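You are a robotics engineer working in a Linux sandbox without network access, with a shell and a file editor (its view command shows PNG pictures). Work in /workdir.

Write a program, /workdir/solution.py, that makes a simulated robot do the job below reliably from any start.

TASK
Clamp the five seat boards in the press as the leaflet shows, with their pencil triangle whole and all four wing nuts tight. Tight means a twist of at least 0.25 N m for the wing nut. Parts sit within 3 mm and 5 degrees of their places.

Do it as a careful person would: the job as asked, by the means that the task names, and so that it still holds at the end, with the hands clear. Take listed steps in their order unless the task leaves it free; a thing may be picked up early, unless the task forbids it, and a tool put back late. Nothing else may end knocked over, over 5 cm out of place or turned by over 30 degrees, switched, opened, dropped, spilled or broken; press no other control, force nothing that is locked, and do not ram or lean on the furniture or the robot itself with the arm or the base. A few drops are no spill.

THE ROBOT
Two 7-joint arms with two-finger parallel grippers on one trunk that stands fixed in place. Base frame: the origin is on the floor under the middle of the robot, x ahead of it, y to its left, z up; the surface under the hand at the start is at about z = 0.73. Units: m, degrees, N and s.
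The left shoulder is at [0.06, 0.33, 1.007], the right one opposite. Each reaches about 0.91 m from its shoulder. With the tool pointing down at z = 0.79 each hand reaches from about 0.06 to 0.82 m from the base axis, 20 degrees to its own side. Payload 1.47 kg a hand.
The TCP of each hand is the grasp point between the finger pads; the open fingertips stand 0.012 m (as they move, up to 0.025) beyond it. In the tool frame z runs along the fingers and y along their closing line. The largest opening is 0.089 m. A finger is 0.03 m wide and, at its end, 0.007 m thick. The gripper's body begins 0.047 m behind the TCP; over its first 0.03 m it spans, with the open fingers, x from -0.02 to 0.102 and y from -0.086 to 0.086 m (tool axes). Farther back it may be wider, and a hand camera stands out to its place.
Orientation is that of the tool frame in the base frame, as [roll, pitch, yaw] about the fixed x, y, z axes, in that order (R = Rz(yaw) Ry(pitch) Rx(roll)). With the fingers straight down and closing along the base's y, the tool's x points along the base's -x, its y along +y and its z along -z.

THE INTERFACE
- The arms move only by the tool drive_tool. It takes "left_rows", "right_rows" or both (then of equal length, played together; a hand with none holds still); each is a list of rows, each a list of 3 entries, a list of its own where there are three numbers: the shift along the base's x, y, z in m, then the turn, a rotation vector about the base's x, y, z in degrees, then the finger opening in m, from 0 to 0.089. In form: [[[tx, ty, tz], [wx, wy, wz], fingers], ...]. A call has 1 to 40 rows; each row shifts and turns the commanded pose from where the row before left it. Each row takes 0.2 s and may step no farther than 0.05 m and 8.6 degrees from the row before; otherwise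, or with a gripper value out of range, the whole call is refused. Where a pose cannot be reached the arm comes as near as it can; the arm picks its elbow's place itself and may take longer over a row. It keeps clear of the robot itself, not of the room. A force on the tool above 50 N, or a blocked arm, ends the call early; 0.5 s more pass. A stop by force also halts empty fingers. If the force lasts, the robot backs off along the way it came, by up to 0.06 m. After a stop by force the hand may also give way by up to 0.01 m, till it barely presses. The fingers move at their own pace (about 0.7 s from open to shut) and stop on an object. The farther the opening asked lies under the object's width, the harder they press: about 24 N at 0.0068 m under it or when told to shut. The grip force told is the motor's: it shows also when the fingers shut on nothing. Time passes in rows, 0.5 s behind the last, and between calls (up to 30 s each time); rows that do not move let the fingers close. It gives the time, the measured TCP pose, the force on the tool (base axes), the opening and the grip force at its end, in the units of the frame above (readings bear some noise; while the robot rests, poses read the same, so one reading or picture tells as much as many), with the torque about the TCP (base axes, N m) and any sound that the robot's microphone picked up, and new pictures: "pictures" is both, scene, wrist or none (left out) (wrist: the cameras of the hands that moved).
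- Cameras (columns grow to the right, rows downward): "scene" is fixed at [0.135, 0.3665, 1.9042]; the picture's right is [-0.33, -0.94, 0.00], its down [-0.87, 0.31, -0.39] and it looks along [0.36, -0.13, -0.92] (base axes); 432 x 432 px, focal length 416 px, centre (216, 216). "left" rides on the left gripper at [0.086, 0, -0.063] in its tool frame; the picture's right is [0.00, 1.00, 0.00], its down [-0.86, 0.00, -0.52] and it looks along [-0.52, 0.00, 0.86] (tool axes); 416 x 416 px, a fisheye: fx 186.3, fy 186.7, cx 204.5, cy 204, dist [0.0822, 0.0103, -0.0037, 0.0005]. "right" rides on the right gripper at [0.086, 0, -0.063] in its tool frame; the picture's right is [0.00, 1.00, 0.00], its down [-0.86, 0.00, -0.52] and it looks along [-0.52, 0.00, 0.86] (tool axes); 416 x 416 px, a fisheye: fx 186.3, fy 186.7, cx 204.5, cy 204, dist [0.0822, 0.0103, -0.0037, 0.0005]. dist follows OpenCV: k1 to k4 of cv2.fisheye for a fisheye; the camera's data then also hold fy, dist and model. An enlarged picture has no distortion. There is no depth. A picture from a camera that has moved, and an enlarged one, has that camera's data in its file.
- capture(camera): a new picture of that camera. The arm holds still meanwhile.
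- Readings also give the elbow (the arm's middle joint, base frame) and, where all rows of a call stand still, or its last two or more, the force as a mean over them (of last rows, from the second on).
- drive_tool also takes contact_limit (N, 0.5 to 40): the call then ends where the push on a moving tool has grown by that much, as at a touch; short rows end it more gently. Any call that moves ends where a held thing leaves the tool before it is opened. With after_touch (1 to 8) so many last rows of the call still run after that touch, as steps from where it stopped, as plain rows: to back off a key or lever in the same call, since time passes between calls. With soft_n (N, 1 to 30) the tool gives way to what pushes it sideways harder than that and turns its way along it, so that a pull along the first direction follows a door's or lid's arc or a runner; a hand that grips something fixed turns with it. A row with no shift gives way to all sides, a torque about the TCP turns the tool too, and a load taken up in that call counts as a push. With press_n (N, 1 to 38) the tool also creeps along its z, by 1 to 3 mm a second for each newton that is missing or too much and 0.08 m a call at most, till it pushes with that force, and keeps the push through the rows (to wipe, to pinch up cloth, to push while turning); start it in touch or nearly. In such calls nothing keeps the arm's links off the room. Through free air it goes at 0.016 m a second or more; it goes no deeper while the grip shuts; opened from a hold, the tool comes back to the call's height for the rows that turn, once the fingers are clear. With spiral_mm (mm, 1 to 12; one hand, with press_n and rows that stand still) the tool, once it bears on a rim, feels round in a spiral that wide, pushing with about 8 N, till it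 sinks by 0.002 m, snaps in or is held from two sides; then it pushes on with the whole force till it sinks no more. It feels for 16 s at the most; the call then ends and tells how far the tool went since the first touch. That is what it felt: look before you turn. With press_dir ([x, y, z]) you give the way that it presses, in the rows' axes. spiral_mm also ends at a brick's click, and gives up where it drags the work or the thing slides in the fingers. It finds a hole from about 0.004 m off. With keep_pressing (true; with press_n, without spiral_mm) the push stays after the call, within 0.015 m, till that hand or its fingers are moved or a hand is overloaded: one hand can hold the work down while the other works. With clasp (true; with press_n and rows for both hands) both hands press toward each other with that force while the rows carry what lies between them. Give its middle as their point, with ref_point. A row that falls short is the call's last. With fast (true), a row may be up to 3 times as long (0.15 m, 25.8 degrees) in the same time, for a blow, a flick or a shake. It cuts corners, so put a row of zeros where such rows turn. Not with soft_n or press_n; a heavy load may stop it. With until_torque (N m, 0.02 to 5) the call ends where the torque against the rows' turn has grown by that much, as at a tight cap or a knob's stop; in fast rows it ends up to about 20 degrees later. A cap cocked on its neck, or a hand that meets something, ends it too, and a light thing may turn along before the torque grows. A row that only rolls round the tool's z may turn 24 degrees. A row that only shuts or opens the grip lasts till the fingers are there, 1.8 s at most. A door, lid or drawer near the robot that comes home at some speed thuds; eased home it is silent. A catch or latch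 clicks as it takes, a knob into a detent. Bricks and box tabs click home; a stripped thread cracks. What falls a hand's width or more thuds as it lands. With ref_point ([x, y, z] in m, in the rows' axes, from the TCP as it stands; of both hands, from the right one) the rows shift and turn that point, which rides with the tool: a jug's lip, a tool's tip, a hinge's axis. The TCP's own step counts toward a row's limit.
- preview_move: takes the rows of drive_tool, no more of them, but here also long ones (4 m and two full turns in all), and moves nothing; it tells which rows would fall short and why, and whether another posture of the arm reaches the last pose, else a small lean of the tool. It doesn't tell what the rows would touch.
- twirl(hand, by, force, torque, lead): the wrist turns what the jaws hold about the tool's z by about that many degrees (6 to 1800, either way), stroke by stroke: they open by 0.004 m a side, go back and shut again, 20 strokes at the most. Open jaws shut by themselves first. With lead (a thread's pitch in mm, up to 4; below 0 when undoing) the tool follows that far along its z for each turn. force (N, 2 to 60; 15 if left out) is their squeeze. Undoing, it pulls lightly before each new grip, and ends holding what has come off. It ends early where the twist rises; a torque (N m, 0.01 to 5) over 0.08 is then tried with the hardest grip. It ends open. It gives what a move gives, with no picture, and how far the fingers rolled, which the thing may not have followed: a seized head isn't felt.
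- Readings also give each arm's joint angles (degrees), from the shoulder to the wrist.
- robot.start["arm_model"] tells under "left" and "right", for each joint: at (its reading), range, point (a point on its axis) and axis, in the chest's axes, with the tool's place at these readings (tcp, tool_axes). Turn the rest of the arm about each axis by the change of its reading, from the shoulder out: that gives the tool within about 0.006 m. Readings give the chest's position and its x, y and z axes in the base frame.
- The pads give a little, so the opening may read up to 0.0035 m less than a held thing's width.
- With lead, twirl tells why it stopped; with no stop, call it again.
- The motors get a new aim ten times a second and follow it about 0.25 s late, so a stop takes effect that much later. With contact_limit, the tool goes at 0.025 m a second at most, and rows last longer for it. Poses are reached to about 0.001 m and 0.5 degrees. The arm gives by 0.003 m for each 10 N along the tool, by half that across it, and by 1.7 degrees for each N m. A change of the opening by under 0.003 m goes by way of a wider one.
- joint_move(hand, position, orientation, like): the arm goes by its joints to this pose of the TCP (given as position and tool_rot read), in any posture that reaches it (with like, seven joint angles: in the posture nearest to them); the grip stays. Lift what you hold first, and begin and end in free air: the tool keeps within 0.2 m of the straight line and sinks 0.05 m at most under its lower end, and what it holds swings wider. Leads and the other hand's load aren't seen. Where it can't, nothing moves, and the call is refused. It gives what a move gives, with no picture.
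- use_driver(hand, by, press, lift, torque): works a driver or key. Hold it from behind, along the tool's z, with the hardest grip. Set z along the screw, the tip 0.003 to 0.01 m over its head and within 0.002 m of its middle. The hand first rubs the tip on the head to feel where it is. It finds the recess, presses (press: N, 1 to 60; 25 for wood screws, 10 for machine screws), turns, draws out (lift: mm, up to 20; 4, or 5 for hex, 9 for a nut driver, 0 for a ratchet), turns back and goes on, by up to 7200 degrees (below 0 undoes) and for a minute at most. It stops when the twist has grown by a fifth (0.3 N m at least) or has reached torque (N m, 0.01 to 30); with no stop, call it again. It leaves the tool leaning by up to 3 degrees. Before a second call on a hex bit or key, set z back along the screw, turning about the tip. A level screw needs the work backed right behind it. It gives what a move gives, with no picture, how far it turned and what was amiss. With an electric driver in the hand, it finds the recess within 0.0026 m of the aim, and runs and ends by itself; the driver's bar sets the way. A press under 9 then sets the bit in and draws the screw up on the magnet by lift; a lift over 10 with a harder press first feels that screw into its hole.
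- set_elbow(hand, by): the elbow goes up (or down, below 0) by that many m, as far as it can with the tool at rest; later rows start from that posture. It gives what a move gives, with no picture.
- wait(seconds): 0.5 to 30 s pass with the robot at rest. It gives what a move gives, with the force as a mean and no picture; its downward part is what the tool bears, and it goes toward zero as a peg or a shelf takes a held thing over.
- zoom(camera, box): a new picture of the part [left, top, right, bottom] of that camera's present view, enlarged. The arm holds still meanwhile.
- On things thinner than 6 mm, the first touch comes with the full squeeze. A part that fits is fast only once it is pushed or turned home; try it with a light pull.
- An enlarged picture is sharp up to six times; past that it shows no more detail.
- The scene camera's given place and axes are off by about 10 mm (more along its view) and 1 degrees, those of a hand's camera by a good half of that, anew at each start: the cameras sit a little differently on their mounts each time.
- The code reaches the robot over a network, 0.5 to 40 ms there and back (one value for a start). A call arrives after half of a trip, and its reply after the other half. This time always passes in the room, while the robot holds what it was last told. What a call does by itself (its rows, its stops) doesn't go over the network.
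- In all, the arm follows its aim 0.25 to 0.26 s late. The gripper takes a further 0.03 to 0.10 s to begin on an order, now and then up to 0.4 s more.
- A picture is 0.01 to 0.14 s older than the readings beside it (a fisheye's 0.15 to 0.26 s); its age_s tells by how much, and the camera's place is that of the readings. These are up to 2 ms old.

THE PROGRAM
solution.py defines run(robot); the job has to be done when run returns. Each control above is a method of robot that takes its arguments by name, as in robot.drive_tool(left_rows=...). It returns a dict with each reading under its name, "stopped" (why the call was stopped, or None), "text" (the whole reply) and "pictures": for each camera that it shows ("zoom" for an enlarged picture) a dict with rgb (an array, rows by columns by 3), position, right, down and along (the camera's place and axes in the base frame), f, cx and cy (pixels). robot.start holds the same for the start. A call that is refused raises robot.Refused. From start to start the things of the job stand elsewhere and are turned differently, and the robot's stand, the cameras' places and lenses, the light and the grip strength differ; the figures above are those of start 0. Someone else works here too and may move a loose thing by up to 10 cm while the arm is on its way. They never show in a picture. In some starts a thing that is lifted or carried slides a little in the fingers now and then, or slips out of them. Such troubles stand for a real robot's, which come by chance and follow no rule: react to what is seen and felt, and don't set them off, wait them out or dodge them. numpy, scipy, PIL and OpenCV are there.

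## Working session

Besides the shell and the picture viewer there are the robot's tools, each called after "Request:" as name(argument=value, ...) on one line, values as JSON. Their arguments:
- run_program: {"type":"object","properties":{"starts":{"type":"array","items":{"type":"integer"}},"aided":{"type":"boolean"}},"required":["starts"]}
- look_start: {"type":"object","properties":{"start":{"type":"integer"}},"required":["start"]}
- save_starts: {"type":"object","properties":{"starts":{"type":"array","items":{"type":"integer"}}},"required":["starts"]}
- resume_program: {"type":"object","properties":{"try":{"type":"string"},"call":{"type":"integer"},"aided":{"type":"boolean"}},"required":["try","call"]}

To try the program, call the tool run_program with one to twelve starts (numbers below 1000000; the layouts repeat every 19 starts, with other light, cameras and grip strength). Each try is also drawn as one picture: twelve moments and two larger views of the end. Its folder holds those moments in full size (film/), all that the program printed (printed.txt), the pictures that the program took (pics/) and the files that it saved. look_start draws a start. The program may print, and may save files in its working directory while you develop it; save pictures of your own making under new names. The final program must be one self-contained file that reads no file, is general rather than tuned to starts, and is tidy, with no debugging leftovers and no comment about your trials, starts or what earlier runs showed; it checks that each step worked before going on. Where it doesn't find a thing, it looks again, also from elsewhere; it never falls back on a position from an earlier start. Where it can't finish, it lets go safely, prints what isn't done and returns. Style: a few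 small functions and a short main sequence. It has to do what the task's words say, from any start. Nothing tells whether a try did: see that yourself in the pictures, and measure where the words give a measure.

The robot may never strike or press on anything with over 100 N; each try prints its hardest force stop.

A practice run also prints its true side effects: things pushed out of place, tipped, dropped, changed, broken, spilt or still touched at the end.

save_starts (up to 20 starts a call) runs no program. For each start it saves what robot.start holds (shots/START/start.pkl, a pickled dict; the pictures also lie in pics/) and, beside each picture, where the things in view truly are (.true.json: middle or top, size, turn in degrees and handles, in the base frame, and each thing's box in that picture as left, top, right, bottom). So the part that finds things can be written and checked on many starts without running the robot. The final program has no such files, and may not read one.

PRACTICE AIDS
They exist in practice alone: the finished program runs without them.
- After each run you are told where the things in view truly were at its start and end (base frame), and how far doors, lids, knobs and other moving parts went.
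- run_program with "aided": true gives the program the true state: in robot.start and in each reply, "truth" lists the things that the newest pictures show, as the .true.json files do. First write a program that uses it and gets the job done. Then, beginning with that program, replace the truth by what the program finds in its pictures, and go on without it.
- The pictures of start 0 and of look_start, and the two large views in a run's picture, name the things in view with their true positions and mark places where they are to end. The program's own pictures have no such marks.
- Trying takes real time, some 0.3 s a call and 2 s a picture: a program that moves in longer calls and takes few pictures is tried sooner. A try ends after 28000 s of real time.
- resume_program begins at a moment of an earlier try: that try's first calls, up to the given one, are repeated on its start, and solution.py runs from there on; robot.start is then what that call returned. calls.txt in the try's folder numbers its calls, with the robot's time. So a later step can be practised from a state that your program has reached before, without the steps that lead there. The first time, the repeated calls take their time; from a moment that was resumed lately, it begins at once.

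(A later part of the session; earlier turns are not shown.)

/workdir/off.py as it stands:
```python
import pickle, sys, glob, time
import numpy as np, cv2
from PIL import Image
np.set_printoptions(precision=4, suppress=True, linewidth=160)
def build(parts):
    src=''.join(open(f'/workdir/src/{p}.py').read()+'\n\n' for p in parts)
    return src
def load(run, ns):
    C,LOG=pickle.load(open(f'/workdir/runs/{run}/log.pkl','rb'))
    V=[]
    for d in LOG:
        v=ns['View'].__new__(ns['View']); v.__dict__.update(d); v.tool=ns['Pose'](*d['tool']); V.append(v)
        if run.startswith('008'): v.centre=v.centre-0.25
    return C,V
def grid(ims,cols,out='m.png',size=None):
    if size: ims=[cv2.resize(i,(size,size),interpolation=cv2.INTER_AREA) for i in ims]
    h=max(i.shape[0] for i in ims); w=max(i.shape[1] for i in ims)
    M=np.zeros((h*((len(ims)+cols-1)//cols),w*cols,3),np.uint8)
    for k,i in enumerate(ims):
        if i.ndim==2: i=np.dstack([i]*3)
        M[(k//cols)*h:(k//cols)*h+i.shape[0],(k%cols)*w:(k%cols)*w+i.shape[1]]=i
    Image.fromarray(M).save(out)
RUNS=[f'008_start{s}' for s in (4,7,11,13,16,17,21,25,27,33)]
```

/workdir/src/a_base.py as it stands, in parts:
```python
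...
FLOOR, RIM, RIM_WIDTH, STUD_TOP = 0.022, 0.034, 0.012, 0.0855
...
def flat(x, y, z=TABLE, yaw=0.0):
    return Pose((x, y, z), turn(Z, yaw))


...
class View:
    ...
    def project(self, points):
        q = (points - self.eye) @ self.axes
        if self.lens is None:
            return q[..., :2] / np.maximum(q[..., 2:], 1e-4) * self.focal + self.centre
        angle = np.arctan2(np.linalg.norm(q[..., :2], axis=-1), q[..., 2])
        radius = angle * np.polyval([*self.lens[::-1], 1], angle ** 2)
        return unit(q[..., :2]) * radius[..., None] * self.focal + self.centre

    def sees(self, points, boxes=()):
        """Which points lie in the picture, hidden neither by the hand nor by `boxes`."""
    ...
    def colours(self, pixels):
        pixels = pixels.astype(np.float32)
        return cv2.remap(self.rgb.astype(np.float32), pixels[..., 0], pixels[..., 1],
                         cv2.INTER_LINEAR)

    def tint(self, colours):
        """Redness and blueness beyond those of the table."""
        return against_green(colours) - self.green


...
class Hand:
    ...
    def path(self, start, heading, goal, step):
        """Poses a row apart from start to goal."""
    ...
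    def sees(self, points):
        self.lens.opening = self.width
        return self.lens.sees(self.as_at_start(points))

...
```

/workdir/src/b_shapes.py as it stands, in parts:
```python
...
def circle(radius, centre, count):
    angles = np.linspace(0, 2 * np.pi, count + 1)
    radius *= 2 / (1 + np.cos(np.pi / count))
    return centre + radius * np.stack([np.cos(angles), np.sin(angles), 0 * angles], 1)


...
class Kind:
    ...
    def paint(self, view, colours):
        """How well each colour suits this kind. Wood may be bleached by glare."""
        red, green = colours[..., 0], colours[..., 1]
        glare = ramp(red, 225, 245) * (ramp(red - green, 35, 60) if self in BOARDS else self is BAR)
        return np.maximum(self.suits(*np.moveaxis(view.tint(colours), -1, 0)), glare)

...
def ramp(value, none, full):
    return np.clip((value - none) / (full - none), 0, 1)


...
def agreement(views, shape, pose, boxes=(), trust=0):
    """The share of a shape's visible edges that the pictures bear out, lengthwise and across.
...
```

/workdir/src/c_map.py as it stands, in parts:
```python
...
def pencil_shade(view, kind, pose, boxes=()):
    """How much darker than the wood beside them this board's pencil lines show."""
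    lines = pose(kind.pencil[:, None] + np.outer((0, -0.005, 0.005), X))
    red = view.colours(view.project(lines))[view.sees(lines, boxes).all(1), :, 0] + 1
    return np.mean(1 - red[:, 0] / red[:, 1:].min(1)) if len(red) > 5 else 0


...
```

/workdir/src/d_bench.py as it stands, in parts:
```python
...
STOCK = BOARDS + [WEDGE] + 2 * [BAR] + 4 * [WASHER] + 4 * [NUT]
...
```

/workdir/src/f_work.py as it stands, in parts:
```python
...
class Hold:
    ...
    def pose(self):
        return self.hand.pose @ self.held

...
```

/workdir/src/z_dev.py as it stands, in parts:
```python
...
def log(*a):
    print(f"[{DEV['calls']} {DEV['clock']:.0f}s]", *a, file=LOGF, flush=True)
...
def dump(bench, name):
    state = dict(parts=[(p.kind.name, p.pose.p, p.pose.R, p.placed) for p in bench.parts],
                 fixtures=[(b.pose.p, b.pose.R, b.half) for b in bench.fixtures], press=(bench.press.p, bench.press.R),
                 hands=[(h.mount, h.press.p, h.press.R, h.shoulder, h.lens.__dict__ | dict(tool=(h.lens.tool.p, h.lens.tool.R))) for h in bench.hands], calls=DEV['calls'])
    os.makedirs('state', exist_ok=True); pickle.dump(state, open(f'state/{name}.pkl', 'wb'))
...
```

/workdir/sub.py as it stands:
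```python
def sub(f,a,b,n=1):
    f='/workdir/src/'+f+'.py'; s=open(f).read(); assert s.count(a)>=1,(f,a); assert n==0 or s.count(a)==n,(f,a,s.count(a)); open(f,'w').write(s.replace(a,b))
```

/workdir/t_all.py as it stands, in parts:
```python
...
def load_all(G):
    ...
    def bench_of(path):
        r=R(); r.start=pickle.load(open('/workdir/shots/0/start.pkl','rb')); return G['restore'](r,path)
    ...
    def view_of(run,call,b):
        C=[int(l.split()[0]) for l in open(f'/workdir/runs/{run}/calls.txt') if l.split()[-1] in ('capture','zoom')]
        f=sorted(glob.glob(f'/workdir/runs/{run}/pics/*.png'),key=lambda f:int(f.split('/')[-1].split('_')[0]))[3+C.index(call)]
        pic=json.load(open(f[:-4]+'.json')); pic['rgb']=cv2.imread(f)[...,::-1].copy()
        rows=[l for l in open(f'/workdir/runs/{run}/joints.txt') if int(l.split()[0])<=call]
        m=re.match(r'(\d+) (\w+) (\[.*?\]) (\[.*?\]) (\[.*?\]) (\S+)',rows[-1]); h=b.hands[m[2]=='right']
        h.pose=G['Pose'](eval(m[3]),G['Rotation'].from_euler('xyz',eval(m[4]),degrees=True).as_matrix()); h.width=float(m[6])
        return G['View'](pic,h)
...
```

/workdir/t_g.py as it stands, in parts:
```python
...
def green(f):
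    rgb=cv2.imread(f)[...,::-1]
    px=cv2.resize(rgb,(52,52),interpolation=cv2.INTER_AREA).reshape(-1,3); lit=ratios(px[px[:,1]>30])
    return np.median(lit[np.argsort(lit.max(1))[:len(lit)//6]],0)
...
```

```bash
cd /workdir; grep -E "board|survey" runs/028_start217/log.txt | head -60 | cut -c1-170; echo ...;  grep -v -E "UNWIND|   ->|sighted True (wash|wing)" runs/028_start217/log.txt | awk '{c=substr($1,2)+0; if (c>=497 && c<=620) print}' | cut -c1-190
```

```text
[58 81s] examine board 4 0.83 [655.0, 523.1, 730.0] yaw -81.8 tilt 0.0
[59 81s] examine board 1 0.86 [735.1, 512.5, 730.0] yaw 93.0 tilt 0.0
[60 81s] examine board 2 1.00 [917.6, 449.8, 730.0] yaw -4.8 tilt 0.0
[61 81s] examine board 3 1.00 [553.9, 508.6, 730.0] yaw 82.2 tilt 0.0
[61 81s] survey left (0.76, 0.52) 0 4
[64 86s] sighted False board 3 0.44 [554.4, 508.9, 730.0] yaw 82.2 tilt 0.0
[65 86s] examine board 5 0.65 [385.4, 410.2, 730.0] yaw 128.8 tilt 0.0
[66 86s] examine board 3 0.47 [554.0, 508.8, 730.0] yaw 82.2 tilt 0.0
[66 86s] survey left (0.45, 0.42) 0 3
[78 93s] survey right (0.45, -0.28) 0 8
[87 99s] survey right (0.78, -0.28) 0 13
[92 107s] survey right (0.4, 0.03) 0 14
[96 116s] sighted True board 4 0.89 [655.2, 523.7, 730.0] yaw -81.9 tilt 0.0
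[97 116s] sighted True board 1 0.73 [735.4, 513.1, 730.0] yaw 92.9 tilt 0.0
[98 116s] sighted True board 2 1.00 [917.5, 450.4, 730.0] yaw -4.8 tilt 0.0
[99 116s] examine board 3 1.00 [553.9, 508.8, 730.0] yaw 82.2 tilt 0.0
[99 116s] survey left (0.8, 0.48000000000000004) 80 15
[102 120s] sighted False board 3 0.46 [554.2, 509.3, 730.0] yaw 82.2 tilt 0.0
[103 120s] examine board 5 0.66 [385.2, 410.5, 730.0] yaw 128.8 tilt 0.0
[104 120s] examine board 3 0.38 [554.0, 509.2, 730.0] yaw 82.2 tilt 0.0
[104 120s] survey left (0.49, 0.38) 80 15
[110 128s] survey right (0.49, -0.32) 80 15
[120 131s] survey right (0.8200000000000001, -0.32) 80 14
[125 136s] survey right (0.44, -0.010000000000000002) 80 15
[129 145s] sighted False board 4 0.54 [654.8, 522.9, 730.0] yaw -81.7 tilt 0.0
[130 145s] sighted False board 1 0.52 [735.4, 512.6, 730.0] yaw 93.0 tilt 0.0
[131 145s] examine board 4 0.66 [655.1, 522.9, 730.0] yaw -81.8 tilt 0.0
[132 145s] examine board 1 0.52 [735.5, 512.5, 730.0] yaw 93.0 tilt 0.0
[133 145s] examine board 3 0.86 [554.3, 508.6, 730.0] yaw 82.1 tilt 0.0
[133 145s] survey left (0.72, 0.56) -80 14
[136 149s] sighted False board 5 0.48 [385.4, 409.9, 730.0] yaw -51.2 tilt 0.0
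[137 149s] sighted False board 3 0.22 [554.1, 508.7, 730.0] yaw 82.3 tilt 0.0
[138 149s] examine board 5 0.49 [385.1, 409.7, 730.0] yaw 128.8 tilt 0.0
[139 149s] examine board 4 0.32 [654.6, 523.0, 730.0] yaw -81.7 tilt 0.0
[140 149s] examine board 1 0.56 [734.7, 512.6, 730.0] yaw 93.1 tilt 0.0
[141 149s] examine board 3 0.17 [553.8, 508.5, 730.0] yaw 82.2 tilt 0.0
[141 149s] survey left (0.41000000000000003, 0.45999999999999996) -80 12
[147 156s] survey right (0.41000000000000003, -0.24000000000000002) -80 12
[154 159s] survey right (0.74, -0.24000000000000002) -80 12
[158 164s] survey right (0.36000000000000004, 0.07) -80 12
[158 164s] STEP 0 board 1
[162 171s] sighted True board 2 1.00 [919.3, 450.0, 730.0] yaw -4.9 tilt 0.0
[163 171s] examine board 4 0.77 [655.0, 523.3, 730.0] yaw -81.9 tilt 0.0
[164 171s] examine board 1 1.00 [735.2, 512.6, 730.0] yaw 93.0 tilt 0.0
[165 171s] examine board 3 1.00 [553.9, 508.8, 730.0] yaw 82.1 tilt 0.0
[165 171s] survey left (0.76, 0.52) 0 14
[165 171s] TAKE board 1 left pitch 0 at [0.0, 0.0, 30.7] open 0.066 skew 0 from [735.2, 512.6, 730.0] yaw 93.0 tilt 0.0 [695.0, 223.6, 752.0] yaw 0.1 tilt 0.0
[169 176s] sighted True board 1 1.00 [735.0, 512.6, 730.0] yaw 92.9 tilt 0.0
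[174 179s] sighted True board 1 1.00 [734.8, 512.8, 730.0] yaw 92.9 tilt 0.0
[180 191s]    in hand 1.0 [-0.4, -0.0, 0.9] [-0.    0.23  0.  ] moved 0.6 board 1 1.00 [700.4, 223.7, 796.8] yaw 0.2 tilt 4.2
[188 198s] sighted True board 1 0.88 [695.2, 223.0, 752.0] yaw 0.1 tilt 0.0
[196 211s] sighted True board 1 1.00 [694.1, 247.8, 752.0] yaw 0.1 tilt 0.0
[196 211s] STEP 1 board 2
[196 211s] RELAY board 2 left pitch 40 at [-21.7, 0.0, 36.7] open 0.054 skew 0 from [919.3, 450.0, 730.0] yaw -4.9 tilt 0.0 [500.0, 240.0, 730.0] yaw -90.0 tilt 0.0
[199 215s] sighted True board 2 1.00 [917.2, 450.6, 730.0] yaw -4.9 tilt 0.0
[203 218s] sighted True board 2 1.00 [916.5, 450.2, 730.0] yaw -4.8 tilt 0.0
[208 233s]    in hand 1.0 [0.0, -0.6, -0.0] [ 0.   -0.06  0.  ] moved 0.4 board 2 1.00 [499.5, 238.6, 757.8] yaw -89.7 tilt 0.1
[214 237s] sighted True board 2 1.00 [501.7, 239.8, 730.0] yaw -90.4 tilt 0.0
[214 237s] TAKE board 2 left pitch 0 at [0.0, 0.0, 32.1] open 0.054 skew 0 from [501.7, 239.8, 730.0] yaw -90.4 tilt 0.0 [695.0, 181.6, 752.0] yaw 0.1 tilt 0.0
[218 240s] sighted True board 2 1.00 [501.4, 239.7, 730.0] yaw -90.3 tilt 0.0
...
[498 766s] examine wing nut 0.86 [685.9, -261.9, 730.0] yaw 40.1 tilt 0.0
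[498 766s] survey right (0.44, -0.010000000000000002) 80 15
[501 775s] survey left (0.72, 0.56) -80 15
[504 778s] examine board 5 0.47 [385.7, 410.0, 730.0] yaw 128.8 tilt 0.0
[504 778s] survey left (0.41000000000000003, 0.45999999999999996) -80 15
[510 785s] survey right (0.41000000000000003, -0.24000000000000002) -80 15
[513 788s] sighted True bar 1.00 [695.8, -171.5, 730.0] yaw 176.3 tilt 0.0
[514 788s] sighted True wedge 0.99 [796.5, -373.1, 730.0] yaw 3.1 tilt 0.0
[517 788s] survey right (0.74, -0.24000000000000002) -80 15
[521 793s] survey right (0.36000000000000004, 0.07) -80 15
[528 811s] HUNT board 5 [415.1, 146.1, 750.0] 0.29 0.6 [576.1, 121.7, 766.4] yaw -90.2 tilt 32.7 None
[534 832s] HUNT board 5 [414.8, 326.1, 750.0] 0.42 0.94 [385.5, 410.5, 750.2] yaw -51.3 tilt 0.1 None
[537 843s] survey left [0.694  0.1614 0.7711] 0 16
[539 844s] sighted True board 4 1.00 [695.3, 99.0, 752.0] yaw 4.5 tilt 0.0
[541 852s]    stop: stopped in row 18 (left hand): touch; the 
[541 852s]    pushed left [-0.2, 1.4, 1.3] [-0.6 -1.7  0.6]
[547 856s] sighted True board 4 1.00 [695.2, 115.7, 752.0] yaw 0.1 tilt 0.0
[547 856s]    gap [0.1, 0.2, 0.0]
[547 856s] STEP 4 board 5
[547 856s] TAKE board 5 left pitch 0 at [0.0, 0.0, 36.2] open 0.062 skew 0 from [385.5, 410.5, 730.0] yaw -51.3 tilt 0.0 [695.2, 57.6, 752.0] yaw 0.1 tilt 0.0
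[551 860s] sighted True board 5 1.00 [385.7, 410.4, 730.0] yaw -51.3 tilt 0.0
[556 863s] sighted True board 5 1.00 [385.5, 410.4, 730.0] yaw -51.2 tilt 0.0
[562 874s]    in hand 1.0 [-0.0, -0.0, -0.0] [-0.  -0.2  0. ] moved 0.3 board 5 1.00 [700.3, 57.6, 796.7] yaw 0.2 tilt 3.5
[565 880s]    stop: stopped in row 4 (left hand): touch; the c
[565 880s]    lowered [0.1, 0.3, 0.1] [-0.2 -0.2  0.3]
[570 882s] sighted True board 5 1.00 [693.7, 58.2, 752.0] yaw 0.1 tilt 0.0
[572 891s]    stop: stopped in row 18 (left hand): touch; the 
[572 891s]    pushed left [-1.2, 1.4, 0.3] [-0.3 -0.8 -0.7]
[578 894s] sighted True board 5 0.86 [693.6, 75.0, 752.0] yaw 0.1 tilt 0.0
[578 894s]    gap [-1.6, 1.4, 0.0]
[578 894s] STEP 5 wedge
[578 894s] TAKE wedge right pitch 8 at [3.6, 0.0, 54.4] open 0.048 skew 0 from [796.5, -373.1, 730.0] yaw 3.1 tilt 0.0 [695.3, 36.6, 752.0] yaw 0.1 tilt 0.0
[582 904s] sighted True wedge 1.00 [796.5, -372.6, 730.0] yaw 3.0 tilt 0.0
[585 907s] sighted True wedge 1.00 [795.8, -372.9, 730.0] yaw 3.1 tilt 0.0
[589 922s]    in hand 0.94 [-0.1, 0.0, 0.6] [-0.   -0.32  0.  ] moved 0.6 wedge 0.94 [694.3, 36.9, 795.5] yaw 0.4 tilt 0.6
[591 926s]    lowered [0.5, -0.3, -0.1] [ 0.6 -0.2  2.1]
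[594 929s] sighted True wedge 0.98 [695.3, 35.7, 752.0] yaw -0.2 tilt 0.0
[594 929s] STEP 6 bar
[594 929s] TAKE bar left pitch 32 at [2.6, -0.0, 43.2] open 0.048 skew 0 from [695.8, -171.5, 730.0] yaw 176.3 tilt 0.0 [770.1, 146.7, 772.0] yaw 90.1 tilt 0.0
[600 941s] sighted True bar 1.00 [696.5, -170.6, 730.0] yaw 176.4 tilt 0.0
[604 944s] sighted True bar 1.00 [694.4, -170.8, 730.0] yaw 176.4 tilt 0.0
[610 960s]    in hand 0.98 [-0.0, -2.0, 0.3] [-0.   -0.71 -0.  ] moved 0.7 bar 0.98 [769.9, 144.4, 841.2] yaw 89.8 tilt 0.7
[612 962s]    dipped -0.06 [ 0.4  0.8 -2.3] [-0.2, 0.5, -0.3] [-0.1  0.2 -0.2]
[612 962s]    dipped -0.06 [ 0.4  0.8 -2.3] [-0.2, 0.5, -0.3] [-0.1  0.2 -0.2]
[613 966s]    stop: stopped in row 15 (left hand): touch; the 
[613 966s]    lowered [0.4, 0.7, 0.3] [ 0.2 -0.1  0.3]
[617 968s] sighted True bar 1.00 [771.4, 146.8, 772.0] yaw 89.9 tilt 0.0
[617 968s] STEP 7 bar
[617 968s] TAKE bar right pitch 16 at [30.5, 0.0, 41.9] open 0.048 skew 0 from [630.4, -74.7, 730.0] yaw -0.9 tilt 0.0 [620.1, 146.5, 772.0] yaw 90.1 tilt 0.0
```

View /workdir/runs/028_start217/film.png

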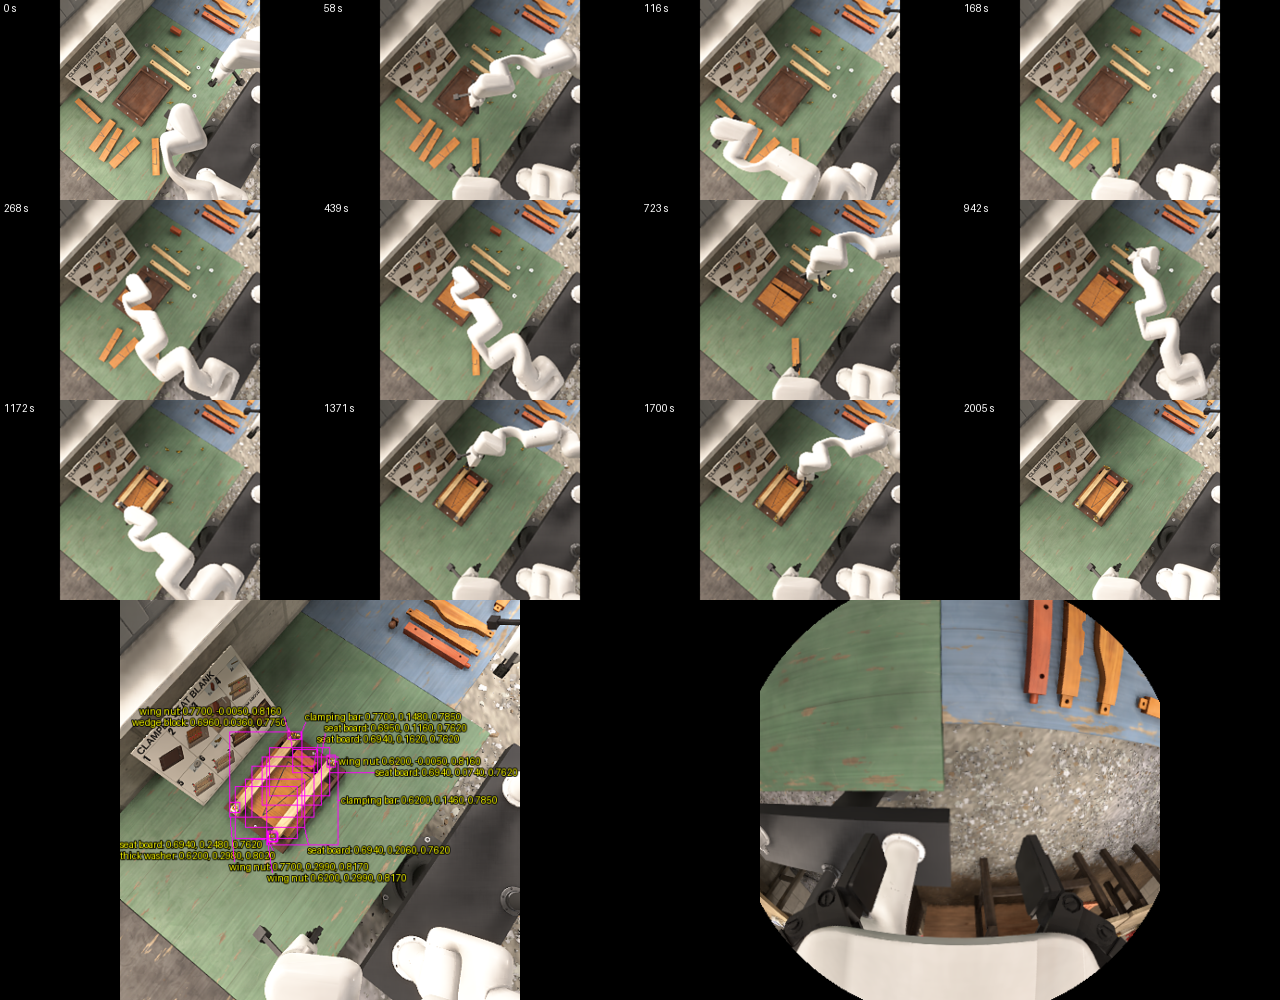

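```bash
cd /workdir; ls runs/028_start217/fits | grep -i board | head -40; cat mont.py; cat t_all.py
```

```text
0058_ex_board4_0.83.jpg
0059_ex_board1_0.86.jpg
0060_ex_board2_1.00.jpg
0061_ex_board3_1.00.jpg
0064_si_board3_0.44.jpg
0065_ex_board5_0.65.jpg
0066_ex_board3_0.47.jpg
0096_si_board4_0.89.jpg
0097_si_board1_0.73.jpg
0098_si_board2_1.00.jpg
0099_ex_board3_1.00.jpg
0102_si_board3_0.46.jpg
0103_ex_board5_0.66.jpg
0104_ex_board3_0.38.jpg
0129_si_board4_0.54.jpg
0130_si_board1_0.52.jpg
0131_ex_board4_0.66.jpg
0132_ex_board1_0.52.jpg
0133_ex_board3_0.86.jpg
0136_si_board5_0.48.jpg
0137_si_board3_0.22.jpg
0138_ex_board5_0.49.jpg
0139_ex_board4_0.32.jpg
0140_ex_board1_0.56.jpg
0141_ex_board3_0.17.jpg
0162_si_board2_1.00.jpg
0163_ex_board4_0.77.jpg
0164_ex_board1_1.00.jpg
0165_ex_board3_1.00.jpg
0169_si_board1_1.00.jpg
0174_si_board1_1.00.jpg
0180_hand_board1_1.00.jpg
0188_si_board1_0.88.jpg
0196_si_board1_1.00.jpg
0199_si_board2_1.00.jpg
0203_si_board2_1.00.jpg
0208_hand_board2_1.00.jpg
0214_si_board2_1.00.jpg
0218_si_board2_1.00.jpg
0223_si_board2_1.00.jpg
import sys
from PIL import Image, ImageDraw
def mont(files,out,cols=2,scale=1.0,label=True):
    ims=[Image.open(f).convert('RGB') for f in files]
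    ims=[i.resize((int(i.width*scale),int(i.height*scale)),Image.LANCZOS) for i in ims]
    w=max(i.width for i in ims);h=max(i.height for i in ims)
    rows=(len(ims)+cols-1)//cols
    M=Image.new('RGB',(w*cols,h*rows))
    for k,i in enumerate(ims):
        M.paste(i,((k%cols)*w,(k//cols)*h))
        if label: ImageDraw.Draw(M).text(((k%cols)*w+2,(k//cols)*h+2),'/'.join(files[k].split('/')[-3:]),fill=(255,0,255))
    M.save(out)
if __name__=='__main__':
    mont(sys.argv[4:],sys.argv[1],int(sys.argv[2]),float(sys.argv[3]))
from off import *
def load_all(G):
    exec(build(['a_base','b_shapes','c_map','d_bench','e_plan','f_work','g_steps','h_lost']),G)
    src=open('/workdir/src/z_dev.py').read()
    exec(src.replace("open('log.txt', 'w')","open('/dev/null','w')").replace('joints.txt','/dev/null'),G)
    class R: Refused=Exception
    def bench_of(path):
        r=R(); r.start=pickle.load(open('/workdir/shots/0/start.pkl','rb')); return G['restore'](r,path)
    G['bench_of']=bench_of
    import json,glob,cv2,re
    def view_of(run,call,b):
        C=[int(l.split()[0]) for l in open(f'/workdir/runs/{run}/calls.txt') if l.split()[-1] in ('capture','zoom')]
        f=sorted(glob.glob(f'/workdir/runs/{run}/pics/*.png'),key=lambda f:int(f.split('/')[-1].split('_')[0]))[3+C.index(call)]
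        pic=json.load(open(f[:-4]+'.json')); pic['rgb']=cv2.imread(f)[...,::-1].copy()
        rows=[l for l in open(f'/workdir/runs/{run}/joints.txt') if int(l.split()[0])<=call]
        m=re.match(r'(\d+) (\w+) (\[.*?\]) (\[.*?\]) (\[.*?\]) (\S+)',rows[-1]); h=b.hands[m[2]=='right']
        h.pose=G['Pose'](eval(m[3]),G['Rotation'].from_euler('xyz',eval(m[4]),degrees=True).as_matrix()); h.width=float(m[6])
        return G['View'](pic,h)
    G['view_of']=view_of
```

```bash
cd /workdir; F=runs/028_start217/fits; python mont.py m.png 3 0.9 $F/0064_si_board3_0.44.jpg $F/0065_ex_board5_0.65.jpg $F/0103_ex_board5_0.66.jpg $F/0137_si_board3_0.22.jpg $F/0138_ex_board5_0.49.jpg $F/0139_ex_board4_0.32.jpg; python -c "
from PIL import Image; print(Image.open('/workdir/m.png').size)"
```

```text
(1122, 748)
```

View /workdir/m.png

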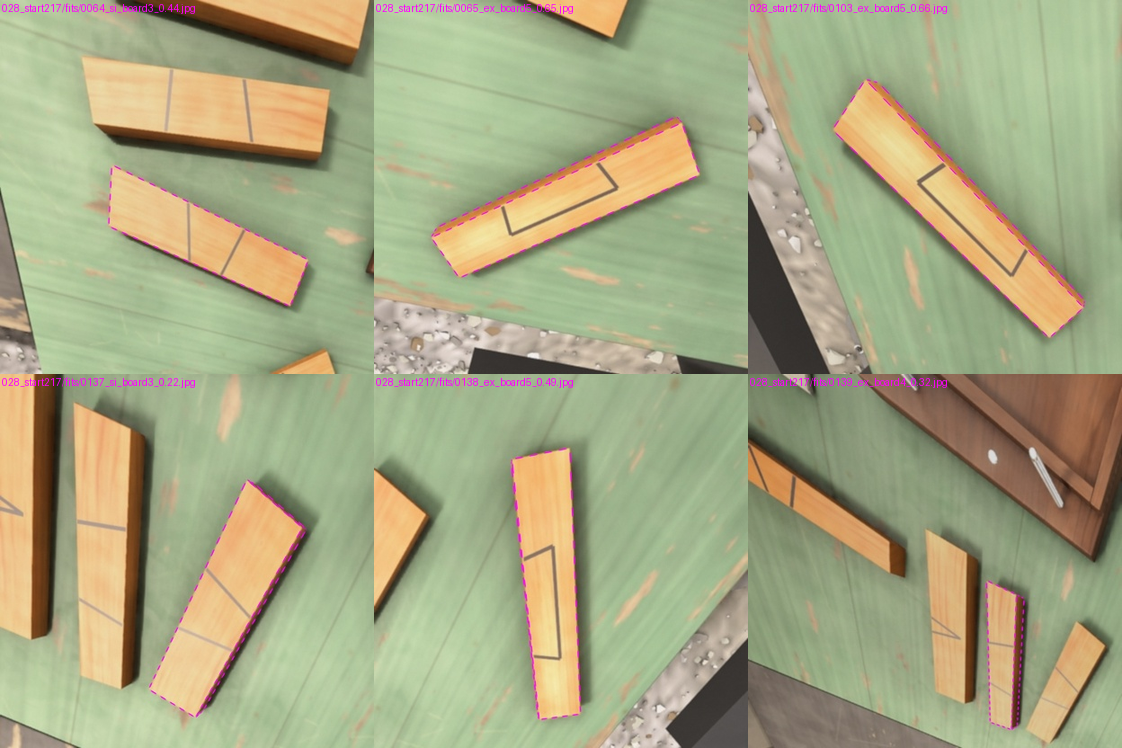

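```bash
cd /workdir; cat > t_tint.py <<'E'
from t_all import *
load_all(globals())
import re
run='028_start217'; b=bench_of(f'runs/{run}/state/step0.pkl')
kinds={k.name:k for k in STOCK}
for l in open(f'runs/{run}/log.txt'):
    m=re.match(r'\[(\d+) \d+s\] (examine|sighted \w+) (board \d) (\S+) (\[.*?\]) yaw (\S+)',l)
    if m and int(m[1])<170:
        try: v=view_of(run,int(m[1]),b)
        except ValueError: continue
        k=kinds[m[3]]; pose=flat(*np.array(eval(m[5]))/1000,float(m[6]))
        skin=pose(k.skin); c=v.colours(v.project(skin)[None])[0,v.sees(skin)]
        t=v.tint(c)
        print(m[1],m[3],m[4],'rgb',np.median(c,0).round(),'tint',np.percentile(t,[25,50,75],axis=0).T.round(2).tolist(),'green',v.green.round(2),'paint',k.paint(v,c).mean().round(2),'agree',round(agreement([v],k.shape,pose),2),'pencil',round(pencil_shade(v,k,pose),2))
E
python t_tint.py
```

```text
58 board 4 0.83 rgb [243. 184. 116.] tint [[0.35, 0.39, 0.43], [-0.23, -0.2, -0.16]] green [-0.13 -0.25] paint 0.67 agree 1.0 pencil 0.46
59 board 1 0.86 rgb [240. 181. 111.] tint [[0.37, 0.4, 0.43], [-0.24, -0.22, -0.14]] green [-0.13 -0.25] paint 0.68 agree 1.0 pencil 0.37
60 board 2 1.00 rgb [232. 155.  87.] tint [[0.52, 0.53, 0.55], [-0.31, -0.29, -0.27]] green [-0.14 -0.28] paint 0.97 agree 1.0 pencil 0.49
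61 board 3 1.00 rgb [222. 165.  98.] tint [[0.4, 0.43, 0.51], [-0.29, -0.26, -0.2]] green [-0.14 -0.25] paint 0.83 agree 1.0 pencil 0.49
64 board 3 0.44 rgb [235. 187. 126.] tint [[0.3, 0.35, 0.38], [-0.19, -0.14, -0.08]] green [-0.13 -0.24] paint 0.35 agree 1.0 pencil 0.3
65 board 5 0.65 rgb [243. 195. 123.] tint [[0.33, 0.36, 0.4], [-0.21, -0.2, -0.16]] green [-0.14 -0.25] paint 0.52 agree 1.0 pencil 0.09
66 board 3 0.47 rgb [239. 192. 129.] tint [[0.3, 0.34, 0.38], [-0.19, -0.14, -0.08]] green [-0.13 -0.24] paint 0.38 agree 1.0 pencil 0.3
96 board 4 0.89 rgb [253. 194. 122.] tint [[0.35, 0.39, 0.43], [-0.23, -0.2, -0.15]] green [-0.14 -0.25] paint 0.73 agree 0.96 pencil 0.41
97 board 1 0.73 rgb [230. 175. 108.] tint [[0.35, 0.39, 0.43], [-0.25, -0.22, -0.13]] green [-0.12 -0.25] paint 0.59 agree 1.0 pencil 0.37
98 board 2 1.00 rgb [222. 149.  85.] tint [[0.49, 0.52, 0.55], [-0.31, -0.28, -0.25]] green [-0.14 -0.27] paint 0.95 agree 1.0 pencil 0.44
99 board 3 1.00 rgb [235. 175. 104.] tint [[0.4, 0.43, 0.47], [-0.28, -0.24, -0.19]] green [-0.14 -0.25] paint 0.81 agree 1.0 pencil 0.35
102 board 3 0.46 rgb [242. 193. 129.] tint [[0.3, 0.34, 0.38], [-0.19, -0.15, -0.08]] green [-0.13 -0.24] paint 0.43 agree 0.77 pencil 0.34
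103 board 5 0.66 rgb [235. 186. 118.] tint [[0.34, 0.37, 0.4], [-0.22, -0.19, -0.17]] green [-0.14 -0.25] paint 0.53 agree 1.0 pencil 0.09
104 board 3 0.38 rgb [232. 185. 124.] tint [[0.3, 0.35, 0.38], [-0.19, -0.15, -0.08]] green [-0.13 -0.24] paint 0.36 agree 0.84 pencil 0.34
129 board 4 0.54 rgb [238. 187. 124.] tint [[0.32, 0.36, 0.4], [-0.19, -0.15, -0.12]] green [-0.13 -0.25] paint 0.43 agree 1.0 pencil 0.37
130 board 1 0.52 rgb [221. 173. 114.] tint [[0.32, 0.37, 0.4], [-0.2, -0.16, -0.08]] green [-0.13 -0.25] paint 0.42 agree 1.0 pencil 0.28
131 board 4 0.66 rgb [244. 192. 128.] tint [[0.32, 0.35, 0.4], [-0.19, -0.15, -0.12]] green [-0.13 -0.25] paint 0.52 agree 1.0 pencil 0.37
132 board 1 0.52 rgb [225. 176. 115.] tint [[0.32, 0.37, 0.4], [-0.2, -0.16, -0.08]] green [-0.13 -0.25] paint 0.42 agree 1.0 pencil 0.28
133 board 3 0.86 rgb [234. 180. 111.] tint [[0.38, 0.4, 0.46], [-0.24, -0.21, -0.15]] green [-0.15 -0.26] paint 0.68 agree 1.0 pencil 0.46
136 board 5 0.48 rgb [216. 176. 115.] tint [[0.32, 0.34, 0.37], [-0.19, -0.17, -0.15]] green [-0.14 -0.25] paint 0.38 agree 1.0 pencil 0.43
137 board 3 0.22 rgb [239. 196. 140.] tint [[0.27, 0.32, 0.34], [-0.13, -0.1, -0.06]] green [-0.13 -0.24] paint 0.22 agree 0.82 pencil 0.2
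138 board 5 0.49 rgb [243. 198. 130.] tint [[0.32, 0.34, 0.37], [-0.19, -0.17, -0.15]] green [-0.14 -0.24] paint 0.39 agree 1.0 pencil 0.08
139 board 4 0.32 rgb [218. 180. 128.] tint [[0.27, 0.3, 0.38], [-0.11, -0.09, -0.06]] green [-0.12 -0.25] paint 0.27 agree 0.94 pencil 0.16
140 board 1 0.56 rgb [252. 205. 144.] tint [[0.3, 0.32, 0.38], [-0.13, -0.1, -0.08]] green [-0.12 -0.24] paint 0.53 agree 0.84 pencil 0.18
141 board 3 0.17 rgb [221. 182. 129.] tint [[0.28, 0.32, 0.35], [-0.14, -0.1, -0.06]] green [-0.13 -0.24] paint 0.17 agree 0.82 pencil 0.2
162 board 2 1.00 rgb [223. 149.  84.] tint [[0.52, 0.54, 0.56], [-0.31, -0.29, -0.27]] green [-0.14 -0.28] paint 0.96 agree 1.0 pencil 0.45
163 board 4 0.77 rgb [231. 176. 109.] tint [[0.36, 0.39, 0.43], [-0.23, -0.2, -0.16]] green [-0.13 -0.25] paint 0.62 agree 1.0 pencil 0.46
164 board 1 1.00 rgb [244. 184. 113.] tint [[0.37, 0.41, 0.43], [-0.24, -0.22, -0.14]] green [-0.13 -0.25] paint 0.81 agree 1.0 pencil 0.37
165 board 3 1.00 rgb [241. 179. 107.] tint [[0.4, 0.43, 0.51], [-0.3, -0.26, -0.2]] green [-0.14 -0.25] paint 0.82 agree 1.0 pencil 0.49
169 board 1 1.00 rgb [230. 173. 107.] tint [[0.38, 0.4, 0.42], [-0.23, -0.21, -0.2]] green [-0.11 -0.25] paint 0.73 agree 1.0 pencil 0
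```

```bash
cd /workdir; cat > t_tint2.py <<'E'
from t_all import *
load_all(globals())
import re,os
kinds={k.name:k for k in STOCK}; out=[]
for run in sorted(r for r in os.listdir('runs') if r[:3] in ('024','027','028')):
    if not os.path.exists(f'runs/{run}/state/step0.pkl'): continue
    b=bench_of(f'runs/{run}/state/step0.pkl'); n=0
    for l in open(f'runs/{run}/log.txt'):
        m=re.match(r'\[(\d+) \d+s\] (examine|sighted \w+) (board \d|bar|wedge) (\S+) (\[.*?\]) yaw (\S+) tilt 0.0',l)
        if m:
            try: v=view_of(run,int(m[1]),b)
            except Exception: continue
            k=kinds[m[3]]; pose=flat(*np.array(eval(m[5]))/1000,float(m[6]))
            if agreement([v],k.shape,pose,trust=3)<0.8: continue
            pts=pose(np.array([(x,y,1) for x in np.linspace(-.42,.42,15) for y in (-.25,0,.25)])*k.size)
            c=v.colours(v.project(pts)[None])[0,v.sees(pts)]
            if len(c)>8: out.append((m[3][:5],run,int(m[1]),*np.median(v.tint(c),0),*np.median(c,0)))
            if m[3]=='board 1' and abs(pose.p[2]-0.752)<1e-3:
                pts=b.press(np.array([(x,y,FLOOR) for x in np.linspace(-.08,.08,8) for y in (0,0.02,.03)]))
                c=v.colours(v.project(pts)[None])[0,v.sees(pts)]
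                if len(c)>4: out.append(('press',run,int(m[1]),*np.median(v.tint(c),0),*np.median(c,0)))
pickle.dump(out,open('tints.pkl','wb'))
im=np.full((700,900,3),255,np.uint8)
col=dict(board=(255,120,0),bar=(0,160,0),wedge=(255,0,0),press=(0,0,255))
for x in np.arange(0,1.2,.1): cv2.line(im,(int(x*750),0),(int(x*750),700),(220,)*3); cv2.putText(im,f'{x:.1f}',(int(x*750),690),0,.4,(0,0,0))
for y in np.arange(-.7,.31,.1): cv2.line(im,(0,int((.3-y)*680)),(900,int((.3-y)*680)),(220,)*3); cv2.putText(im,f'{y:.1f}',(0,int((.3-y)*680)),0,.4,(0,0,0))
for o in out: cv2.circle(im,(int(o[3]*750),int((.3-o[4])*680)),2,col[o[0]],-1)
Image.fromarray(im).save('m.png')
E
time python t_tint2.py
```

```text
real	0m13.551s
user	0m12.025s
sys	0m0.515s
```

View /workdir/m.png

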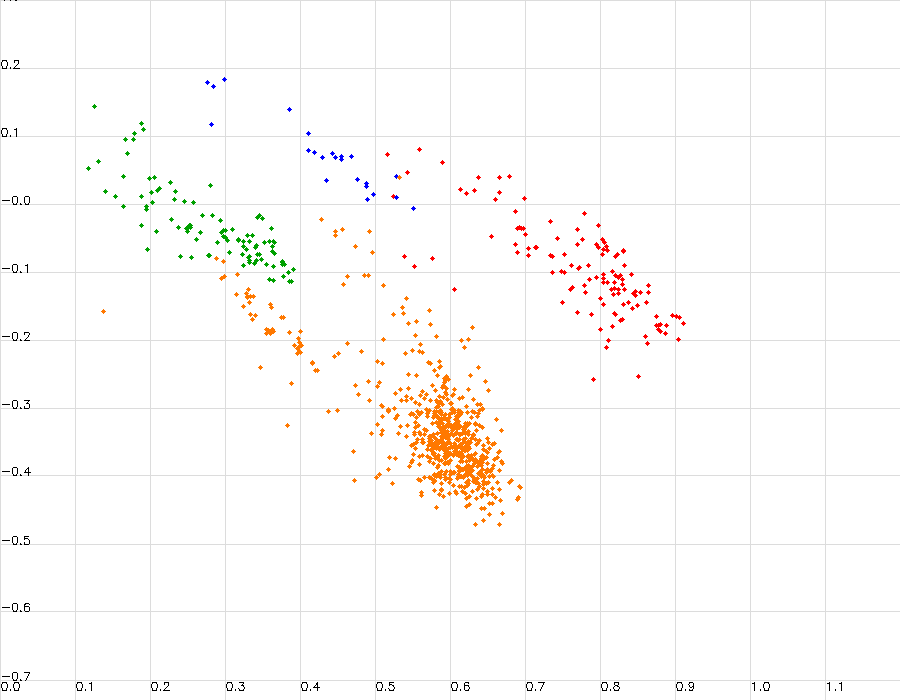

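```bash
cd /workdir; python - <<'E'
from sub import sub
sub('b_shapes',"ramp(red, 0.25, 0.45) * ramp(blue, -0.05, -0.2)","ramp(red, 0.2, 0.34) * ramp(blue, 0, -0.13)")
E
for r in runs/02[478]_start*; do echo -n "$r: "; grep -A14 "TAKE wedge" $r/log.txt | grep -E "TAKE wedge|in hand|lowered|sighted True wedge .*752.0" | tail -4 | sed 's/TAKE wedge \([a-z]*\) pitch \([-0-9]*\).* tilt 0.0 \(\[[^]]*\]\) yaw.*/\1 \2 goal \3/; s/^\[[^]]*\] *//; s/ moved.*//; s/tilt.*//' | tr '\n' ' '; echo; done
```

```text
runs/024_start200: lowered [1.1, -0.1, -0.1] [-0.2 -1.3  4.6] sighted True wedge 0.94 [646.1, -12.9, 752.0] yaw -0.1  in hand 0.98 [-0.0, 1.6, 5.0] [-0.   -1.42  0.  ] lowered [0.4, -0.4, -0.2] [-0.3  0.5  1.6] 
runs/024_start201: lowered [0.3, -0.1, 0.0] [-1.3 -1.4  3.4] sighted True wedge 1.00 [645.7, -62.0, 752.0] yaw -179.7  in hand 1.0 [-0.0, 2.2, -1.7] [ 0.   -0.31 -0.  ] lowered [-0.1, 0.1, 0.0] [-0.7 -0.6  0.3] 
runs/024_start202: lowered [-1.2, 0.4, 0.1] [-0.5 -2.8  2. ] sighted True wedge 1.00 [643.4, 37.2, 752.0] yaw 179.9  in hand 1.0 [0.0, -0.4, -0.9] [-0.   -0.46  0.  ] lowered [-1.0, 0.2, 30.7] [ 0.4  1.  -1.5] 
runs/024_start205: lowered [0.8, -0.6, 0.1] [-1.3 -0.4  3.3] sighted True wedge 0.87 [645.1, 35.3, 752.0] yaw -179.8  in hand 1.0 [-0.0, 0.2, -0.7] [ 0.   -0.24  0.  ] lowered [0.8, 0.5, 0.0] [0.5 0.  0.2] 
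runs/027_start203: in hand 0.81 [-0.3, -0.0, -0.2] [-0.   -0.46 -0.  ] lowered [-0.6, 0.2, 0.4] [ 0.6 -2.2  2.6] sighted True wedge 0.60 [643.9, 37.0, 752.0] yaw 0.0  in hand 1.0 [-0.0, -2.0, -1.5] [ 0.   -0.82  0.  ] 
runs/027_start204: lowered [1.1, -0.0, 0.0] [-0.7  1.   2.5] sighted True wedge 0.96 [646.0, 36.2, 752.0] yaw 0.4  in hand 0.94 [0.0, -0.0, -1.0] [-0.    0.27 -0.  ] lowered [0.5, -0.5, -0.1] [-0.2  0.3 -2.1] 
runs/027_start206: lowered [-1.8, 1.1, -0.0] [-1.3 -1.1  2.2] sighted True wedge 1.00 [643.2, -63.1, 752.0] yaw -179.9  in hand 0.89 [0.0, -2.8, -2.6] [-0.   -0.32 -0.  ] lowered [-0.6, -0.2, 0.2] [-0.6  0.4 -0.2] 
runs/027_start207: lowered [0.6, 0.1, -0.1] [-2.5 -1.6  4.6] sighted True wedge 0.96 [645.7, -63.4, 752.0] yaw 179.4  in hand 1.0 [0.0, 2.4, 0.4] [-0.   -0.75  0.  ] lowered [-0.6, 1.4, 32.6] [ 0.   1.1 -2.4] 
runs/027_start208: right 8 goal [645.5, -63.3, 752.0] in hand 0.97 [0.0, -0.0, 0.2] [-0.    0.14  0.  ] lowered [0.8, 0.2, -0.1] [-2.9 -1.2  5.7] 
runs/027_start209: in hand 0.87 [0.5, 0.0, 0.6] [ 0.   -0.39  0.  ] lowered [0.7, -0.1, 0.2] [0.3 0.2 2.5] sighted True wedge 0.90 [646.0, 86.4, 752.0] yaw -179.9  in hand 1.0 [-0.0, -3.1, -1.2] [-0.   -0.32  0.  ] 
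runs/027_start210: in hand 0.98 [-0.1, 0.0, 0.1] [ 0.   -0.47 -0.  ] lowered [1.4, -0.4, 0.2] [-0.2 -0.1  2.1] sighted True wedge 0.98 [646.1, 36.8, 752.0] yaw -179.9  in hand 0.97 [0.0, -0.9, 0.8] [-0.   -1.14 -0.  ] 
runs/027_start211: lowered [-0.2, 0.1, -0.2] [ 0.2 -3.3  3.5] sighted True wedge 0.85 [645.4, -62.6, 752.0] yaw -179.8  in hand 0.99 [-0.0, 3.2, -1.5] [ 0.   -0.85 -0.  ] lowered [1.1, -0.8, 34.5] [-2.  -2.5 -1.2] 
runs/028_start208: lowered [-0.3, -1.2, 0.0] [-2.3  0.8  4.5] sighted True wedge 0.87 [645.6, -63.4, 752.0] yaw -0.2  in hand 1.0 [-0.0, 3.1, -4.1] [ 0.  -0.6 -0. ] lowered [1.5, 0.4, 46.8] [-0.8  0.1 -0.7] 
runs/028_start210: right 0 goal [645.4, 36.5, 752.0] in hand 0.95 [-0.2, -0.0, 0.3] [-0.    0.23  0.  ] lowered [-1.3, 0.1, 0.0] [-0.3 -1.3  2. ] sighted True wedge 0.98 [643.7, 37.5, 752.0] yaw -179.9  
runs/028_start212: in hand 0.84 [0.2, 0.0, -0.1] [ 0.  -0.7 -0. ] lowered [1.8, 0.2, 0.2] [-1.4 -0.6  4. ] sighted True wedge 1.00 [647.1, -13.8, 752.0] yaw 0.7  in hand 0.98 [0.0, 0.6, -1.6] [ 0.   -0.27  0.  ] 
runs/028_start213: in hand 0.83 [-0.2, -0.0, -6.3] [ 0.   -0.67 -0.  ] lowered [1.1, 0.2, 0.2] [-1.  -0.4  5.6] sighted True wedge 0.64 [646.3, -63.8, 752.0] yaw 179.9  in hand 0.85 [0.0, 0.9, -0.9] [-0.    0.61 -0.  ] 
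runs/028_start214: in hand 0.88 [-0.1, 0.0, 0.2] [-0.   -0.44  0.  ] lowered [0.5, -0.0, 0.1] [-1.  -1.2  4.1] sighted True wedge 0.98 [645.5, 36.6, 752.0] yaw 0.4  in hand 0.81 [0.1, -12.4, 0.4] [-0.   -1.45 -0.  ] 
runs/028_start215: in hand 0.87 [0.7, 0.0, 0.3] [-0.    0.58 -0.  ] lowered [-0.4, -0.6, -0.1] [-1.1  0.2  4. ] sighted True wedge 0.96 [646.4, 85.5, 752.0] yaw -179.6  in hand 0.49 [0.0, -9.1, -1.4] [0.   2.28 0.  ] 
runs/028_start216: in hand 0.91 [-0.6, -0.0, -0.3] [-0.   -0.34  0.  ] lowered [0.9, 0.5, 0.2] [-2.5  0.8  2.5] sighted True wedge 0.87 [646.6, 36.5, 752.0] yaw -179.6  in hand 1.0 [-0.0, -1.7, -2.2] [-0.   -0.38  0.  ] 
runs/028_start217: in hand 0.94 [-0.1, 0.0, 0.6] [-0.   -0.32  0.  ] lowered [0.5, -0.3, -0.1] [ 0.6 -0.2  2.1] sighted True wedge 0.98 [695.3, 35.7, 752.0] yaw -0.2  in hand 0.98 [-0.0, -2.0, 0.3] [-0.   -0.71 -0.  ] 
runs/028_start218: in hand 0.87 [0.6, -0.0, 0.5] [-0.    0.14  0.  ] lowered [2.4, 0.4, 0.1] [-1.2 -0.3  3.6] sighted True wedge 0.98 [648.5, -112.8, 752.0] yaw -0.4  in hand 1.0 [0.0, 1.9, -0.5] [-0.   -0.78  0.  ] 
```

```bash
cd /workdir; python - <<'E'
import json
t=json.load(open('shots/0/pics/000_scene.true.json')) if __import__('os').path.exists('shots/0/pics/000_scene.true.json') else None
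print(json.dumps(t)[:3000])
E
ls shots/0 shots/0/pics start0/pics
```

```text
{"time_s": 0.0, "things": [{"name": "seat board", "centre": [0.654, 0.53, 0.74], "size": [0.048, 0.22, 0.02], "yaw": 6.0, "tilt": 0, "foot_top_z": [0.73, 0.75], "box": [65, 211, 138, 257]}, {"name": "seat board", "centre": [0.807, 0.587, 0.74], "size": [0.036, 0.22, 0.02], "yaw": -3.0, "tilt": 0, "foot_top_z": [0.73, 0.75], "box": [36, 180, 111, 211]}, {"name": "seat board", "centre": [0.404, 0.156, 0.74], "size": [0.052, 0.22, 0.02], "yaw": -169.0, "tilt": 0, "foot_top_z": [0.73, 0.75], "box": [215, 242, 290, 297]}, {"name": "seat board", "centre": [0.726, 0.535, 0.74], "size": [0.04, 0.22, 0.02], "yaw": 180.0, "tilt": 0, "foot_top_z": [0.73, 0.75], "box": [58, 195, 134, 231]}, {"name": "seat board", "centre": [0.467, 0.523, 0.74], "size": [0.044, 0.22, 0.02], "yaw": -125.0, "tilt": 0, "foot_top_z": [0.73, 0.75], "box": [100, 254, 131, 333]}, {"name": "wedge block", "centre": [0.908, -0.218, 0.753], "size": [0.03, 0.08, 0.046], "yaw": 23.0, "tilt": 0, "foot_top_z": [0.73, 0.776], "box": [288, 82, 313, 108]}, {"name": "clamping bar", "centre": [0.657, -0.031, 0.743], "size": [0.338, 0.03, 0.026], "yaw": 0.0, "tilt": 0, "foot_top_z": [0.73, 0.756], "box": [254, 129, 305, 225]}, {"name": "clamping bar", "centre": [0.74, -0.094, 0.743], "size": [0.338, 0.03, 0.026], "yaw": 3.0, "tilt": 0, "foot_top_z": [0.73, 0.756], "box": [260, 105, 315, 195]}, {"name": "thick washer", "centre": [0.759, -0.163, 0.734], "size": [0.026, 0.026, 0.008], "yaw": 165.0, "tilt": 0, "foot_top_z": [0.73, 0.738], "box": [298, 135, 307, 143]}, {"name": "thick washer", "centre": [0.454, -0.012, 0.734], "size": [0.026, 0.026, 0.008], "yaw": -164.0, "tilt": 0, "foot_top_z": [0.73, 0.738], "box": [294, 231, 303, 240]}, {"name":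 "thick washer", "centre": [0.42, -0.174, 0.734], "size": [0.026, 0.026, 0.008], "yaw": -110.0, "tilt": 0, "foot_top_z": [0.73, 0.738], "box": [348, 224, 357, 233]}, {"name": "thick washer", "centre": [0.584, -0.332, 0.734], "size": [0.026, 0.026, 0.008], "yaw": -67.0, "tilt": 0, "foot_top_z": [0.73, 0.738]}, {"name": "wing nut", "centre": [0.333, -0.017, 0.741], "size": [0.044, 0.017, 0.022], "yaw": 95.0, "tilt": 0, "foot_top_z": [0.73, 0.752], "box": [311, 267, 325, 276]}, {"name": "wing nut", "centre": [0.61, -0.252, 0.741], "size": [0.044, 0.017, 0.022], "yaw": -63.0, "tilt": 0, "foot_top_z": [0.73, 0.752], "box": [344, 162, 353, 172]}, {"name": "wing nut", "centre": [0.492, -0.127, 0.741], "size": [0.044, 0.017, 0.022], "yaw": 174.0, "tilt": 0, "foot_top_z": [0.73, 0.752], "box": [325, 204, 332, 218]}, {"name": "wing nut", "centre": [0.398, -0.236, 0.741], "size": [0.044, 0.017, 0.022], "yaw": 53.0, "tilt": 0, "foot_top_z": [0.73, 0.752], "box": [368, 224, 384, 232]}]}
shots/0:
pics
start.pkl

shots/0/pics:
000_left.json
000_left.png
000_left.true.json
000_right.json
000_right.png
000_right.true.json
000_scene.json
000_scene.png
000_scene.true.json

start0/pics:
000_left.json
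000_left.png
000_right.json
000_right.png
000_scene.json
000_scene.png
```

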